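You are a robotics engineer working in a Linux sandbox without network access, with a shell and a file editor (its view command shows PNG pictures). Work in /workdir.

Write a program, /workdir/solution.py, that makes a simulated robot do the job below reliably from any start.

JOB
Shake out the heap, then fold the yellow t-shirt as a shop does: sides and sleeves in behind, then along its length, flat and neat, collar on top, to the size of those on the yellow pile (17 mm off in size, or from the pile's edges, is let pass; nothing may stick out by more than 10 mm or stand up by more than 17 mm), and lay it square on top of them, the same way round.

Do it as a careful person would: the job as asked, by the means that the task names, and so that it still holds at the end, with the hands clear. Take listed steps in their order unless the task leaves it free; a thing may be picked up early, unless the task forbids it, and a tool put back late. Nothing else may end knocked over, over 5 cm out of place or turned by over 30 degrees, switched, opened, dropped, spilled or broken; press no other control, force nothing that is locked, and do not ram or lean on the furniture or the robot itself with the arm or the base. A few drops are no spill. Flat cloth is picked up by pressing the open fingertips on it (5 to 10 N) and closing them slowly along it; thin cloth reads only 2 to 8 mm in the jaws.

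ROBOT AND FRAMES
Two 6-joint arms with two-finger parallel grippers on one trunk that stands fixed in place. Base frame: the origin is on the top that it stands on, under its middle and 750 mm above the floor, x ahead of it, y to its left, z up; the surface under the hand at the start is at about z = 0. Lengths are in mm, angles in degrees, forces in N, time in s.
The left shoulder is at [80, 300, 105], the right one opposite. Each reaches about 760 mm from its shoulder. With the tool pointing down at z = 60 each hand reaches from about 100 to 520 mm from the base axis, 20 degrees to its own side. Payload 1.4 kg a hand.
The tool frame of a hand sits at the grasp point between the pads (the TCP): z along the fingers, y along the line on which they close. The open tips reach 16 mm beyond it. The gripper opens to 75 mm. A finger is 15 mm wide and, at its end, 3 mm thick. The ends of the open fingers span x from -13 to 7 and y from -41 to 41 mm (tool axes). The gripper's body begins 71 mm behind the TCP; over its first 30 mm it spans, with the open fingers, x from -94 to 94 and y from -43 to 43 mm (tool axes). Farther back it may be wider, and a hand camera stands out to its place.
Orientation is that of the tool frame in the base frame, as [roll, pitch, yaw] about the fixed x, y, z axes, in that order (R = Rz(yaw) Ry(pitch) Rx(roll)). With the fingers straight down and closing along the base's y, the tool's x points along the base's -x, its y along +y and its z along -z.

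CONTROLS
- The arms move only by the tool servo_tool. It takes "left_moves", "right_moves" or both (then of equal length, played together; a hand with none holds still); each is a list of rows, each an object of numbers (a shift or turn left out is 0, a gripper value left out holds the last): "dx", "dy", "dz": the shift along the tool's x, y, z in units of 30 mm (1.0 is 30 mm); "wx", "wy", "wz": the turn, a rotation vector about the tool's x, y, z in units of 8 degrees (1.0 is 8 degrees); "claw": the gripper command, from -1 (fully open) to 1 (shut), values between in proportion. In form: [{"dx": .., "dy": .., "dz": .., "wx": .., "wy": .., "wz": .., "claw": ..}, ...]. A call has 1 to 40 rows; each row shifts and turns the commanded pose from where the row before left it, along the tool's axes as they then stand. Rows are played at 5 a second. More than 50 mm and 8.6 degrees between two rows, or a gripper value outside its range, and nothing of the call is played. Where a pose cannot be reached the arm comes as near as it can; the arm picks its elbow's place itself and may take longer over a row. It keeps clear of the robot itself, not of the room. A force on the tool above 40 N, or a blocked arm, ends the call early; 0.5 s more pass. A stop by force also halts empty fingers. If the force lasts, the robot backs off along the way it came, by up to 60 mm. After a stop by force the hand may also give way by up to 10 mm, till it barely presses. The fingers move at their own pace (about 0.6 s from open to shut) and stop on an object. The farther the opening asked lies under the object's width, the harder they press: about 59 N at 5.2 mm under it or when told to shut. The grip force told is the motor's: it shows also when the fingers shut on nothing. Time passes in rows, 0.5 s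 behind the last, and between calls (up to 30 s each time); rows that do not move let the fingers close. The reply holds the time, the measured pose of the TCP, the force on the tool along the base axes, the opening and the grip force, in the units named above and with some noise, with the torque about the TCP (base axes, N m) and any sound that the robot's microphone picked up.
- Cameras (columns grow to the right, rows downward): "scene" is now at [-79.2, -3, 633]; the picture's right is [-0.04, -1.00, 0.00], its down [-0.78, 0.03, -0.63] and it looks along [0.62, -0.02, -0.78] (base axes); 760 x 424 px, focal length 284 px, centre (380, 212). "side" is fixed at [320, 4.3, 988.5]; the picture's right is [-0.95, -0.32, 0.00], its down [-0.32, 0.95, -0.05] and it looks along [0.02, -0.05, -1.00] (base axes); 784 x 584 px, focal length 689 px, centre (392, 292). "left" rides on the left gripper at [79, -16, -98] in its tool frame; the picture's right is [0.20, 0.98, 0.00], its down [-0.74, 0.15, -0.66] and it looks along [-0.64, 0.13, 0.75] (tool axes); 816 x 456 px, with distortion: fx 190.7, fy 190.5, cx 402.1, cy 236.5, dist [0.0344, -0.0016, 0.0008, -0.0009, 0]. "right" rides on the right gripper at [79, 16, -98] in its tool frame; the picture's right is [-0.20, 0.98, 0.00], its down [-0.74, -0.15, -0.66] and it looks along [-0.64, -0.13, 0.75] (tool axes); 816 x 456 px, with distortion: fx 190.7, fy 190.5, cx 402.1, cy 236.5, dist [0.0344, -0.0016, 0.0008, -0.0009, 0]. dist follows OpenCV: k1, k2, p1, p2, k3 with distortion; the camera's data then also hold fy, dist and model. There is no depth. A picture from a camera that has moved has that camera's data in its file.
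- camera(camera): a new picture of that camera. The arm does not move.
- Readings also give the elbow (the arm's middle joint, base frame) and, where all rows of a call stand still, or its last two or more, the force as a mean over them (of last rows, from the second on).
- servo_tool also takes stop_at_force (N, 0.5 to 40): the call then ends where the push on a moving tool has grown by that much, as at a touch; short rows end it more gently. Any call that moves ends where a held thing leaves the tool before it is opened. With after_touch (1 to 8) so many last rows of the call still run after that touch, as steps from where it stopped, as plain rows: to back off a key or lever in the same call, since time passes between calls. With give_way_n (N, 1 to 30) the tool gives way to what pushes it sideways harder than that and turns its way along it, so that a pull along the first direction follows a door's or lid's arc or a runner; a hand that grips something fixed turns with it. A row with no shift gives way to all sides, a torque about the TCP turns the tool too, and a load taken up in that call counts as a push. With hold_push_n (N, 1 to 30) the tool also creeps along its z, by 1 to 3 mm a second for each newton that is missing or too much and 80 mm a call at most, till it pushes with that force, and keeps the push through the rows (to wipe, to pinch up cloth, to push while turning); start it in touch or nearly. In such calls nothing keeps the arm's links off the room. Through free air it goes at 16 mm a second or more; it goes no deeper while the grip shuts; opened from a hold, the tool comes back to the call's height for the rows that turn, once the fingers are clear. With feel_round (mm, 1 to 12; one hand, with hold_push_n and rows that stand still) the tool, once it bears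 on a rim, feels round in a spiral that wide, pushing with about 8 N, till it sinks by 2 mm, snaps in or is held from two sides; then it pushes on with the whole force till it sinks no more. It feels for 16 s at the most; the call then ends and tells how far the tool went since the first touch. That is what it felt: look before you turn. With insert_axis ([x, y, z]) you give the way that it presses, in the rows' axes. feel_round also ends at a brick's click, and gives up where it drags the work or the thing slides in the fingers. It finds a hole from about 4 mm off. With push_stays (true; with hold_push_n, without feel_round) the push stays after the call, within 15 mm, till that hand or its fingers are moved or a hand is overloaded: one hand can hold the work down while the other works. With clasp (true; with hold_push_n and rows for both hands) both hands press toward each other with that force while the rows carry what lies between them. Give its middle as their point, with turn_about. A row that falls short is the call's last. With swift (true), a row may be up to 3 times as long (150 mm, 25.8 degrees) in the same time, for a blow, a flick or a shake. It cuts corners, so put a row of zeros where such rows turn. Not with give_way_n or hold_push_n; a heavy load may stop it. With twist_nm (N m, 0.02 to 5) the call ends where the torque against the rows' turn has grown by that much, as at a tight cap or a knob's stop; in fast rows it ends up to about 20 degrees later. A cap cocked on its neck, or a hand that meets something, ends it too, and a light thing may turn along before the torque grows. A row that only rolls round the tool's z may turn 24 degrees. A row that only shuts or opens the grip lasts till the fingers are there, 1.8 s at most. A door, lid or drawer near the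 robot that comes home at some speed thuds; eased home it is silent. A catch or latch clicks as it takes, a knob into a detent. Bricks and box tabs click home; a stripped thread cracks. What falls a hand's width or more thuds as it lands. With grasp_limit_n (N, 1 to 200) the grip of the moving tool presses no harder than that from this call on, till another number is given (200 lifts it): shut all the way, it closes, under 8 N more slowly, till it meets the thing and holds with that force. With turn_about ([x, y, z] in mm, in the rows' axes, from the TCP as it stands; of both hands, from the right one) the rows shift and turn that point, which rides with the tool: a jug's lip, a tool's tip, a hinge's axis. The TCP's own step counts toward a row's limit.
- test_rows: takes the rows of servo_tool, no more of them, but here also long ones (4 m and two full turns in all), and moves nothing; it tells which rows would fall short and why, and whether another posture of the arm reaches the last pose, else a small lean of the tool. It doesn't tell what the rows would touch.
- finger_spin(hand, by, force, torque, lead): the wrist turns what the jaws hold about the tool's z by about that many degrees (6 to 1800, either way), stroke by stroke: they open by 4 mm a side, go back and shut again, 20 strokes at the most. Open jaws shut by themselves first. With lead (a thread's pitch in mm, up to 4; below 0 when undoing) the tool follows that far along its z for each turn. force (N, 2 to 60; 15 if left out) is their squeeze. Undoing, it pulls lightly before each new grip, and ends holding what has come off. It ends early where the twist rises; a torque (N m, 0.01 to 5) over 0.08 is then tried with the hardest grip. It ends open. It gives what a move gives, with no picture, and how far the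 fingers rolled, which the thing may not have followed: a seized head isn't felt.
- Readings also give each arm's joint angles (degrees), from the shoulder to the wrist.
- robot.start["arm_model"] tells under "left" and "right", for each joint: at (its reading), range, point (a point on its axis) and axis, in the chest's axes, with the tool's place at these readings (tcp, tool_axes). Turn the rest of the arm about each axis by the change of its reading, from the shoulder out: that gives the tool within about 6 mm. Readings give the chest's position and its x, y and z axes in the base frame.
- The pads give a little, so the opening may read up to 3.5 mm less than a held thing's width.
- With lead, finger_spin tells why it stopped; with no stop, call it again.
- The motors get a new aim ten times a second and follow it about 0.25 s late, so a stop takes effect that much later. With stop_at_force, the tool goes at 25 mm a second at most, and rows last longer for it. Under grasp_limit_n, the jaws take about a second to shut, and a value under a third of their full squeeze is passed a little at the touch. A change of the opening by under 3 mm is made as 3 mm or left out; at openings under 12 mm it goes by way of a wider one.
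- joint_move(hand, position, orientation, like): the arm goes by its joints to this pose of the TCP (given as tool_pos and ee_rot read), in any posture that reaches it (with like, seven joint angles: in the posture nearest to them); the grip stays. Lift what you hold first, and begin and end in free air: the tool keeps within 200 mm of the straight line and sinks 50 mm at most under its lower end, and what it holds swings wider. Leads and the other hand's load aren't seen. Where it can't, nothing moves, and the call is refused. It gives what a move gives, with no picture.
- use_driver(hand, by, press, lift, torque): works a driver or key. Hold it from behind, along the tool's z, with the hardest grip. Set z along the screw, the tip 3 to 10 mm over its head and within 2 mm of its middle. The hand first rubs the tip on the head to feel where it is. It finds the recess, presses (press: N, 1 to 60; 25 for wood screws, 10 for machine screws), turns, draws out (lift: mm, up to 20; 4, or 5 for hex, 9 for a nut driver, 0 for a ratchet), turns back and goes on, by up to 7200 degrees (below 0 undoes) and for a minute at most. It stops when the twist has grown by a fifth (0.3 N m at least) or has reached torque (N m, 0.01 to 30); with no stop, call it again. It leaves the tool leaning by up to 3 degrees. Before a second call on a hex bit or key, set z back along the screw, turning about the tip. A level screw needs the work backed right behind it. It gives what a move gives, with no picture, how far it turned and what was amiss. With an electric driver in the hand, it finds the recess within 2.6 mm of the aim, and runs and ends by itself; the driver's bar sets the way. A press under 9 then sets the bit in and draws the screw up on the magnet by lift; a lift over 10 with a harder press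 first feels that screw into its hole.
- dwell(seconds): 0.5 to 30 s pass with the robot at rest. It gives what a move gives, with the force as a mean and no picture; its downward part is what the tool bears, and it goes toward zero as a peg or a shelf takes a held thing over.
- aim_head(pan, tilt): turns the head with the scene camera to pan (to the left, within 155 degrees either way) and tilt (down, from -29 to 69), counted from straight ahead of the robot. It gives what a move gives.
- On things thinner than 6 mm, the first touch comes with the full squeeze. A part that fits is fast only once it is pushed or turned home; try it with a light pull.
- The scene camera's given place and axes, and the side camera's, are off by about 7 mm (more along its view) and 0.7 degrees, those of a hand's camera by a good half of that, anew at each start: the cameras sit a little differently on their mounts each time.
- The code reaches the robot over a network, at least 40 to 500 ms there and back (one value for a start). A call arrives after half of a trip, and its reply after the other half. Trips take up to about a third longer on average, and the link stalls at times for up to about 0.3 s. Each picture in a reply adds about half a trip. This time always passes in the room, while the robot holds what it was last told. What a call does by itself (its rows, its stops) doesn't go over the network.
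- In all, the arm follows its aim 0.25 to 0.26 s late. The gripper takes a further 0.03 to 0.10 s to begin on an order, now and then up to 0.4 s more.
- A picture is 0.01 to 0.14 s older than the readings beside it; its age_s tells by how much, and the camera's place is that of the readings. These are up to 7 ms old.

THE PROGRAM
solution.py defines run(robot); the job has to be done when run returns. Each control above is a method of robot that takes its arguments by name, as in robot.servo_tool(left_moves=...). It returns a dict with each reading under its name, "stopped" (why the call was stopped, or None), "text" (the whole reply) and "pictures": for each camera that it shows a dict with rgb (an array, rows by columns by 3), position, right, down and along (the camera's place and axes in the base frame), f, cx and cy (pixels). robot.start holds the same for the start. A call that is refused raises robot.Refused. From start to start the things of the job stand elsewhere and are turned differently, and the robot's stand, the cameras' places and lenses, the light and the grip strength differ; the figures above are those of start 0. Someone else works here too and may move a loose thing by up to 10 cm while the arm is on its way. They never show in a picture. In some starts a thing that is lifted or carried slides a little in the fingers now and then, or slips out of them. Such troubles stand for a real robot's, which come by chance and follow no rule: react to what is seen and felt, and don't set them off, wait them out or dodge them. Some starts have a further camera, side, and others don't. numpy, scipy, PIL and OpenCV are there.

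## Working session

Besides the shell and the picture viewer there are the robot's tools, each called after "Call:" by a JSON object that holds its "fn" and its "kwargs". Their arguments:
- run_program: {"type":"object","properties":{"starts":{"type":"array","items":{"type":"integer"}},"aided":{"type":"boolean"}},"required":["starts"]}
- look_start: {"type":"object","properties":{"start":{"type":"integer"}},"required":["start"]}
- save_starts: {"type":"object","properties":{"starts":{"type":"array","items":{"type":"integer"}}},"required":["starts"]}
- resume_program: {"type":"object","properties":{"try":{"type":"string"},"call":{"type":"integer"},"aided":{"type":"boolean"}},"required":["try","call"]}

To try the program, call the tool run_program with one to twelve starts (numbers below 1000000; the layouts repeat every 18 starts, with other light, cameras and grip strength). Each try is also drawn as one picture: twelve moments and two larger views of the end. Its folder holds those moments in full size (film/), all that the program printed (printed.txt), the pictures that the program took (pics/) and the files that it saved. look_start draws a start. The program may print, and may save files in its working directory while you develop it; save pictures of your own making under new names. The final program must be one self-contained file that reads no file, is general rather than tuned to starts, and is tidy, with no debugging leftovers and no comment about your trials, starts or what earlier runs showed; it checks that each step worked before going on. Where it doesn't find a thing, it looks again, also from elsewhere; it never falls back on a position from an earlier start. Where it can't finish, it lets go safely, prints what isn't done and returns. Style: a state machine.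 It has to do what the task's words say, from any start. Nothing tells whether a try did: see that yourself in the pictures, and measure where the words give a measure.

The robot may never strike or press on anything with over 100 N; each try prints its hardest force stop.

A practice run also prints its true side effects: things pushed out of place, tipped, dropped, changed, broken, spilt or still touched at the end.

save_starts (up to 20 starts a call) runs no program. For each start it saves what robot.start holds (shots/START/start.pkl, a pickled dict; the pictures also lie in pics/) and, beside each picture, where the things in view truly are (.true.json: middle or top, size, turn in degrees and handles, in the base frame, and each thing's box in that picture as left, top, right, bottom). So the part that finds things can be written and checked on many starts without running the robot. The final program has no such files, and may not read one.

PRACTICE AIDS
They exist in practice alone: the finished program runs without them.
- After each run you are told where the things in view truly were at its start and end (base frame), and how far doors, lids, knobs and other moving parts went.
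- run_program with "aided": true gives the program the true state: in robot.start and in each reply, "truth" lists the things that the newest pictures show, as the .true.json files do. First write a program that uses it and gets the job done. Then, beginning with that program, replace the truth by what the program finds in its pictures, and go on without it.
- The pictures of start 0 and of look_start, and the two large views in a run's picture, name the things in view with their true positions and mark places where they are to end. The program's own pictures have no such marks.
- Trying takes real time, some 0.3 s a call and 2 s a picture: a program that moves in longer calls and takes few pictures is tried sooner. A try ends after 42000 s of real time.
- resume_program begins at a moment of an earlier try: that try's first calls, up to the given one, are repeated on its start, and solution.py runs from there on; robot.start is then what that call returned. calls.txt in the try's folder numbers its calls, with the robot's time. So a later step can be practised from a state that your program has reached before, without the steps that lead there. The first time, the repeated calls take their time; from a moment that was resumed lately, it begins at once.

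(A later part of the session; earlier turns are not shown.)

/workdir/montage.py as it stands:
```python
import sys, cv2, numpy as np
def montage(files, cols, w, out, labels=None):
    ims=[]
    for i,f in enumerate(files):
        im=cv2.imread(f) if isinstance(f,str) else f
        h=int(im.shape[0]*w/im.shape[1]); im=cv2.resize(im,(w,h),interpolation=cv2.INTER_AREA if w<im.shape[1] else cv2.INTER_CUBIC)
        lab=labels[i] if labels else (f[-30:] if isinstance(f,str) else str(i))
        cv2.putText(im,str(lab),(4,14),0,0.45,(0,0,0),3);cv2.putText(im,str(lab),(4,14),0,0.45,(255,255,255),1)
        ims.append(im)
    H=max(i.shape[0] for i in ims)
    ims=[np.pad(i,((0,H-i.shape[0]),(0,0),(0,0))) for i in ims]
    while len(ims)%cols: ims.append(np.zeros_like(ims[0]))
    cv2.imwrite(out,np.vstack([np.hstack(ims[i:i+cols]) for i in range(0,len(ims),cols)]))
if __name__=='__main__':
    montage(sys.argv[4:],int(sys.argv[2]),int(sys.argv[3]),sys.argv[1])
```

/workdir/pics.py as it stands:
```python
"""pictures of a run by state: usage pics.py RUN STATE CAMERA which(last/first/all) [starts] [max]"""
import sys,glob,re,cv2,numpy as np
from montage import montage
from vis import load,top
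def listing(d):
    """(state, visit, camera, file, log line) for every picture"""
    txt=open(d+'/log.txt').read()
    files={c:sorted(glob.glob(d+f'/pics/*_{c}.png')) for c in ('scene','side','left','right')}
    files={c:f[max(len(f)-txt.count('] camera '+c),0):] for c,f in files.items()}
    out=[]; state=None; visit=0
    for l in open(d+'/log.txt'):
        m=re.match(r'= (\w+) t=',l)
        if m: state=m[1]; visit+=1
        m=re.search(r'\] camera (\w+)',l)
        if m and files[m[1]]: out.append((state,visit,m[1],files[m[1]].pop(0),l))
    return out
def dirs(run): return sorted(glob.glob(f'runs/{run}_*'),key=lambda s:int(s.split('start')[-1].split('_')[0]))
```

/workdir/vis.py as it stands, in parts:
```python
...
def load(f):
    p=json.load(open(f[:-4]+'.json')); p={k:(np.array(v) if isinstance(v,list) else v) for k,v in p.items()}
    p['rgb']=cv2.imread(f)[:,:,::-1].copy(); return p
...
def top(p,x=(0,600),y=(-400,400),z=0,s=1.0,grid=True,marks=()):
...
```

View /workdir/v/a.png

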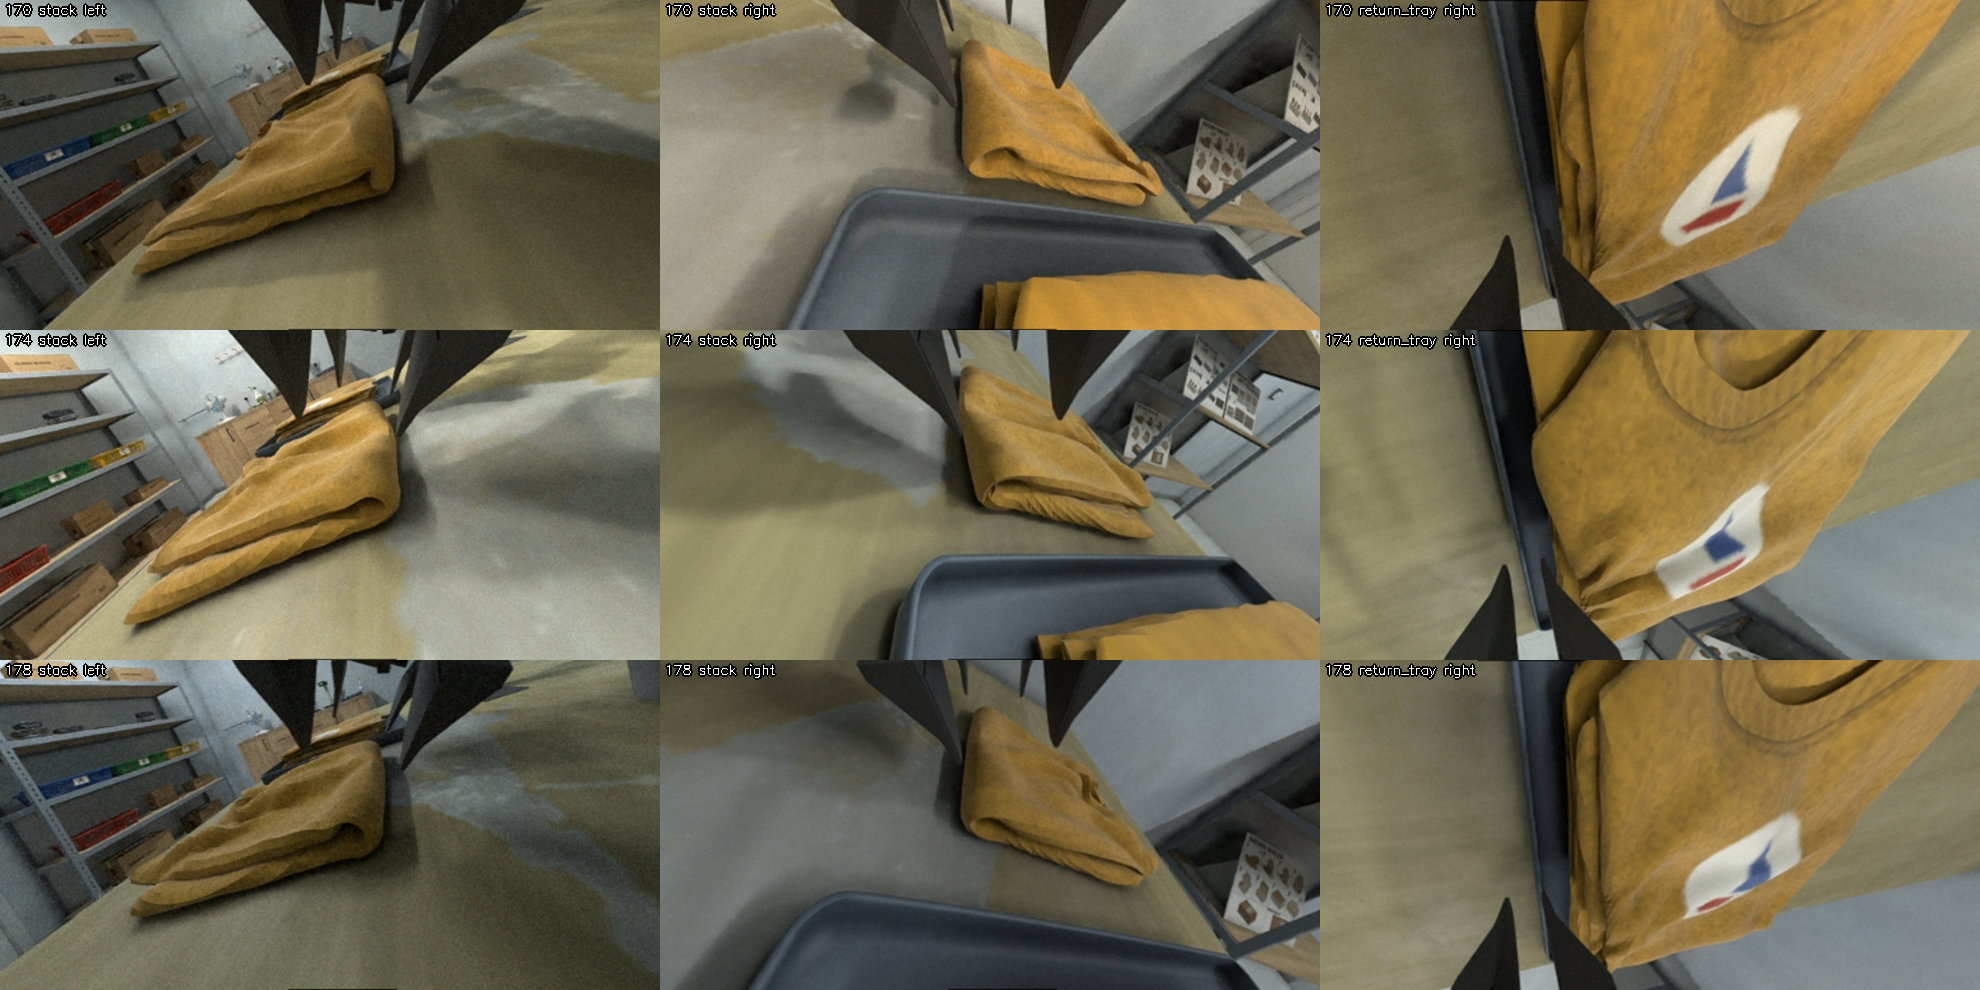

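```bash
cd /workdir && for d in runs/061_start* runs/062_start*; do if grep -q "= check_folded" $d/log.txt; then echo $d $(awk '/^= (check_spread|fold_length|flatten|check_folded|check_stack)/{s=$2; f=1} f&&/ top /{printf "%s:%s ", s, $NF; f=0}' $d/log.txt); fi; done; echo; awk '/^= lay_lower_edge/{p=1} /^= park_tray/{p=0} p' runs/062_start171/log.txt | cut -c1-260; echo; awk '/^= turn_over/{p=1} /^= trade/{p=0} p' runs/062_start172/log.txt | cut -c1-260; echo; awk '/^= turn_over/{p=1} /^= trade/{p=0} p' runs/062_start175/log.txt | cut -c1-260
```

```text
runs/061_start163 check_spread:24.0 fold_length:41.0 flatten:46.0 check_folded:35.0 check_stack:80.0
runs/061_start164 check_spread:26.0 fold_length:32.0 flatten:41.0 check_folded:35.0 check_stack:79.0
runs/061_start167 check_spread:19.0 fold_length:31.0 flatten:50.0 check_folded:35.0
runs/062_start169 check_spread:17.0 fold_length:29.0 flatten:45.0 check_folded:36.0
runs/062_start170 check_spread:26.0 fold_length:41.0 flatten:53.0 check_folded:37.0 check_stack:81.0
runs/062_start173 check_spread:23.0 fold_length:40.0 flatten:43.0 check_folded:35.0
runs/062_start174 check_spread:27.0 check_spread:22.0 fold_length:51.0 flatten:51.0 check_folded:32.0 check_stack:86.0
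runs/062_start177 check_spread:18.0 fold_length:33.0 flatten:41.0 check_folded:31.0
runs/062_start178 check_spread:22.0 fold_length:30.0 flatten:50.0 check_folded:36.0 check_stack:83.0

= lay_lower_edge t=201.0 #107
 #108 [2943s t=203.2]   stopped in row 7 (left hand): the arm was blocked (forearm on something outside); the commanded pose is now the measured one | l32 [241,172,405] e[-89,-148,175] a[26,2,4] F[2,4,0] g5.1/40 | r32 [237,-156,352] e[-93,164,122] a[26,-2,-4] 
   >> the left forearm leant on something,up to 20 N / stopped in row 7 (left hand): the arm was blocked (forearm on something outside); the commanded pose is now the measured one
= TROUBLE Trouble a move ended short of its goal | line ['move', 'play']
 #109 [2967s t=204.5]    | l3 [339,230,421] e[-2,-4,1] a[64,-15,-13] F[0,-2,4] g5.1/40 | r3 [335,-93,416] e[-4,1,-4] a[53,39,36] F[-2,0,-6] g4.3/60
   >> the left forearm leant on something,up to 4 N
 #110 [3004s t=206.5]    | l7 [344,226,143] e[2,-9,3] a[10,-2,-13] F[1,0,2] g5.1/40 | r7 [338,-94,140] e[0,0,0] a[8,6,36] F[3,3,3] g4.3/60
 #111 [3021s t=207.7]    | l1 [344,227,143] e[2,-8,3] a[10,-2,-13] F[0,0,1] g45.1/0 | r1 [338,-94,139] e[0,0,-1] a[8,6,36] F[1,1,1] g44.3/0
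 #112 [3029s t=209.6]    | l6 [334,314,231] e[4,-6,1] a[26,2,4] F[0,-1,-1] g45.1/0 | r6 [332,-320,228] e[2,0,-2] a[26,-2,-4] F[0,1,-2] g44.3/0

= turn_over t=274.7 #127
 #128 [3359s t=284.8]    | l40 [437,96,30] e[4,-8,2] a[0,0,-110] F[0,0,1] g2.2/51 | r40 [319,-289,213] e[-11,31,-17] a[26,-2,-4] F[3,-1,2] g21.6/0
 #129 [3372s t=285.9]    | l1 [436,97,30] e[3,-8,2] a[0,0,-110] F[-2,1,0] g2.2/51 | r1 [328,-321,228] e[-2,-1,-2] a[26,-2,-4] F[-3,2,-4] g21.6/0
 #130 [3409s t=293.2]    | l32 [331,322,229] e[1,2,-1] a[26,2,4] F[0,0,0] g22.1/0 | r32 [328,-322,228] e[-2,-2,-2] a[26,-2,-4] F[0,0,-1] g21.6/0
= take_hem t=293.2 #130
 #131 [3411s t=294.7] aim_head  
 #132 [3411s t=] camera scene  [[472,-142,11],[411,-85,40],[164,-57,1],[345,150,35]] n[336,37,2] open 0.43 top 60.0
 #133 [3415s t=300.7]    | l21 [163,-76,53] e[2,-1,2] a[5,-1,-16] F[2,-4,1] g33.9/0 | r21 [459,-151,55] e[1,1,4] a[4,-3,139] F[-1,-1,1] g33.6/0
 #134 [3416s t=] camera left 
 #135 [3417s t=] camera right 
    match left [169, -83] offset [-3, 4] level 2 moved 5
    match right [464, -170] offset [-10, 16] level 2 moved 5
 #136 [3438s t=304.3]    | l6 [165,-79,24] e[-1,-1,20] a[5,-1,-16] F[1,-3,12] g34.2/0 | r6 [459,-151,25] e[5,2,21] a[4,-3,139] F[2,2,10] g33.6/0
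    match left [169, -83] offset [-4, 4] level 6 moved 2
    match right [464, -170] offset [-10, 14] level 6 moved 3
 #137 [3478s t=306.7]    | l3 [166,-75,24] e[-1,2,16] a[5,-1,-16] F[0,2,7] g2.5/51 | r3 [460,-151,25] e[12,4,17] a[4,-3,139] F[-2,0,4] g1.7/51
=   hem half 154
 #138 [3556s t=311.9]    | l21 [421,157,484] e[1,0,-6] a[82,0,-90] F[-1,-1,-1] g2.2/51 | r21 [422,-155,485] e[2,3,-5] a[82,0,90] F[-2,-2,-4] g1.7/51
 #139 [3579s t=313.9]    | l4 [427,150,487] e[7,-7,-3] a[82,0,-90] F[-2,2,-4] g2.2/52 | r4 [426,-151,484] e[6,7,-6] a[82,0,90] F[-1,-1,-2] g1.7/51
 #140 [3599s t=315.4] aim_head  
 #141 [3605s t=] camera scene  [[471,-146,452],[453,-67,363],[461,149,473],[447,-79,118]] n[408,125,253] open 0.19 top 490.0
=   hang area 52k print 0 at None depths [270, 348, 342, 336, 318, 297] half 158 tilt/dep/w/over/mid [20, 318, 222, 44, -90]
= choose_regrip t=315.4 #141

= turn_over t=220.9 #112
 #113 [3529s t=230.2]    | l40 [437,104,30] e[4,0,2] a[0,0,-110] F[-1,1,1] g2.2/55 | r40 [316,-292,213] e[-14,28,-17] a[26,-2,-4] F[-1,0,-1] g22.0/0
 #114 [3542s t=231.1]    | l1 [437,104,30] e[4,-1,2] a[0,0,-110] F[-3,2,0] g2.2/55 | r1 [330,-321,230] e[0,-1,0] a[26,-2,-4] F[1,-1,0] g22.0/0
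 #115 [3585s t=238.2]    | l32 [331,320,229] e[1,0,-1] a[26,2,4] F[2,-1,1] g21.6/0 | r32 [330,-321,230] e[0,-1,0] a[26,-2,-4] F[0,0,-1] g22.0/0
= take_hem t=238.2 #115
 #116 [3587s t=239.6] aim_head  
 #117 [3587s t=] camera scene  [[456,-170,9],[181,-110,11],[162,107,11],[459,175,21]] n[311,130,2] open 0.66 top 50.0
 #118 [3591s t=245.6]    | l22 [191,-116,57] e[2,0,4] a[28,-12,-23] F[0,4,0] g33.5/0 | r22 [459,-169,50] e[-1,1,2] a[12,-5,137] F[-4,-2,-1] g33.8/0
 #119 [3592s t=] camera left 
 #120 [3593s t=] camera right 
    match left [207, -109] offset [-22, -22] level 4 moved 16
    match right [478, -174] offset [-32, 8] level -0 moved 14
 #121 [3609s t=248.4]    | l7 [190,-135,31] e[5,-3,25] a[28,-12,-23] F[0,0,10] g33.5/1 | r7 [452,-167,18] e[5,0,17] a[7,-7,137] F[0,1,7] g33.8/0
    match left [207, -109] offset [-30, -20] level 12 moved 8
    match right [478, -174] offset [-33, 9] level -1 moved 2
 #122 [3621s t=249.5]    | l2 [188,-129,42] e[4,3,-1] a[28,-12,-23] F[0,2,-2] g33.5/0 | r2 [446,-168,26] e[-1,-1,-3] a[12,-5,137] F[0,0,-2] g33.8/0
 #123 [3640s t=251.4]    | l6 [184,-129,31] e[7,-1,18] a[28,-12,-23] F[-1,-3,9] g33.5/1 | r6 [452,-165,18] e[6,0,18] a[7,-7,137] F[0,1,8] g33.8/0
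 #124 [3665s t=253.3]    | l3 [183,-131,32] e[12,-4,19] a[28,-12,-23] F[1,1,6] g2.5/55 | r3 [452,-164,18] e[13,1,18] a[7,-7,137] F[0,0,5] g2.9/55
=   hem half 139
 #125 [3741s t=259.0]    | l24 [422,138,487] e[2,-6,-3] a[82,0,-90] F[-2,2,-6] g2.5/55 | r24 [420,-138,486] e[0,6,-4] a[77,-2,90] F[-2,-3,-7] g2.9/55
 #126 [3758s t=260.6]    | l4 [424,140,490] e[4,-4,0] a[82,0,-90] F[-1,0,-2] g2.5/55 | r4 [420,-138,489] e[0,6,-1] a[77,-2,90] F[-1,-1,-4] g2.9/55
 #127 [3768s t=261.9] aim_head  
 #128 [3770s t=] camera scene  [[425,-148,486],[435,139,478],[462,170,147],[470,-104,159]] n[442,-9,84] open 0.14 top 492.0
=   hang area 87k print 5481 at [-5, 253] depths [337, 367, 352, 361, 364, 352] half 143 tilt/dep/w/over/mid [4, 362, 270, 34, 19]
= spread t=261.9 #128
 #129 [3863s t=271.4]    | l40 [128,142,92] e[-202,-178,-138] a[21,2,4] F[0,1,-2] g24.5/0 | r40 [129,-143,94] e[-201,177,-136] a[26,-2,-4] F[-1,-2,-2] g23.8/0
 #130 [3866s t=273.6]    | l7 [329,321,230] e[-1,1,0] a[21,2,4] F[0,-2,-2] g24.5/0 | r7 [329,-321,230] e[-1,-1,0] a[26,-2,-4] F[-4,0,-5] g23.8/0
= check_spread t=273.6 #130
 #131 [3867s t=] camera side  [[126,-137,14],[121,158,11],[452,247,10],[469,-58,11]] n[545,20,2] open 0.92 top 25.0
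 #132 [3868s t=275.2] aim_head  
 #133 [3868s t=] camera scene  [[126,-137,14],[121,158,11],[452,247,10],[469,-58,11]] n[545,20,2] open 0.92 top 25.0
=   spread [439, 159, 238, 162, 1] [141, 17]
= take_hem t=275.2 #133
 #134 [3869s t=] camera scene  [[126,-137,14],[121,158,11],[452,247,10],[469,-58,11]] n[545,20,2] open 0.92 top 25.0
 #135 [3872s t=279.9]    | l15 [126,142,61] e[2,-1,2] a[-5,9,-63] F[1,-4,0] g33.1/0 | r15 [135,-114,52] e[3,-1,4] a[-4,20,102] F[0,0,1] g32.8/0
 #136 [3873s t=] camera left 
 #137 [3874s t=] camera right 
    match left [142, 161] offset [-22, -9] level 10 moved 10
    match right [150, -121] offset [-24, 8] level -1 moved 6
 #138 [3887s t=282.1]    | l4 [121,151,24] e[1,-1,1] a[-5,9,-63] F[0,0,0] g33.1/0 | r4 [129,-109,20] e[3,5,9] a[-4,20,102] F[-2,0,8] g32.8/0
 #139 [3898s t=283.0]    | l1 [121,151,21] e[2,0,2] a[-5,9,-63] F[-1,0,3] g33.1/0 | r1 [129,-109,20] e[3,4,7] a[-4,20,102] F[-1,-1,6] g32.8/0
 #140 [3908s t=283.9]    | l1 [121,151,21] e[2,-1,5] a[-5,9,-63] F[0,0,5] g33.1/0 | r1 [129,-109,20] e[3,4,7] a[-4,20,102] F[-1,-2,6] g32.8/0
    match left [142, 161] offset [-21, -9] level 2 moved 2
    match right [150, -121] offset [-22, 6] level 1 moved 2
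 #141 [3958s t=290.4]    | l3 [121,153,20] e[3,1,5] a[-5,9,-63] F[2,-1,5] g1.8/54 | r3 [130,-108,20] e[8,10,7] a[-4,20,102] F[1,-2,5] g2.2/54
=   hem half 141
 #142 [4005s t=294.8]    | l17 [421,143,484] e[1,-2,-6] a[82,0,-90] F[1,-4,4] g1.8/55 | r17 [420,-142,489] e[0,4,-1] a[82,0,90] F[-2,-1,-4] g2.2/54
 #143 [4020s t=296.3]    | l4 [423,141,487] e[3,-4,-3] a[82,0,-90] F[1,1,-1] g1.8/55 | r4 [421,-140,484] e[1,5,-6] a[82,0,90] F[-1,-1,-2] g2.2/55
 #144 [4028s t=297.6] aim_head  
 #145 [4030s t=] camera scene  [[419,-148,474],[444,131,473],[435,172,139],[495,-152,137]] n[469,-16,71] open 0.14 top 484.0
=   hang area 85k print 6219 at [-3, 234] depths [352, 361, 343, 352, 346, 307] half 145 tilt/dep/w/over/mid [0, 355, 234, 87, -42]
= choose_regrip t=297.6 #145
```

```bash
cd /workdir && python - <<'EOF'
import cv2,numpy as np,re
from pics import *
ims=[];lab=[]
for d in dirs('062'):
    n=d[-3:]; A=listing(d)
    for v in sorted({e[1] for e in A if e[0]=='take_hem'}):
        E=[e for e in A if e[1]==v and e[2]=='scene']
        c=np.array(eval(re.search(r'(\[\[.*\]\]) n',E[0][4])[1]))
        ims.append(top(load(E[0][3]),(60,560),(-330,270),4,1.5,marks=c[:2])); lab.append(f'{n} v{v}')
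        if len(E)>1:
            im=cv2.imread(E[-1][3])[20:354,180:580]; ims.append(im); lab.append('hang')
        else: ims.append(np.zeros_like(ims[-1])); lab.append('')
montage([np.clip(i*1.2,0,255).astype(np.uint8) for i in ims],6,330,'v/a.png',lab)
EOF
```

```text
(no output)
```

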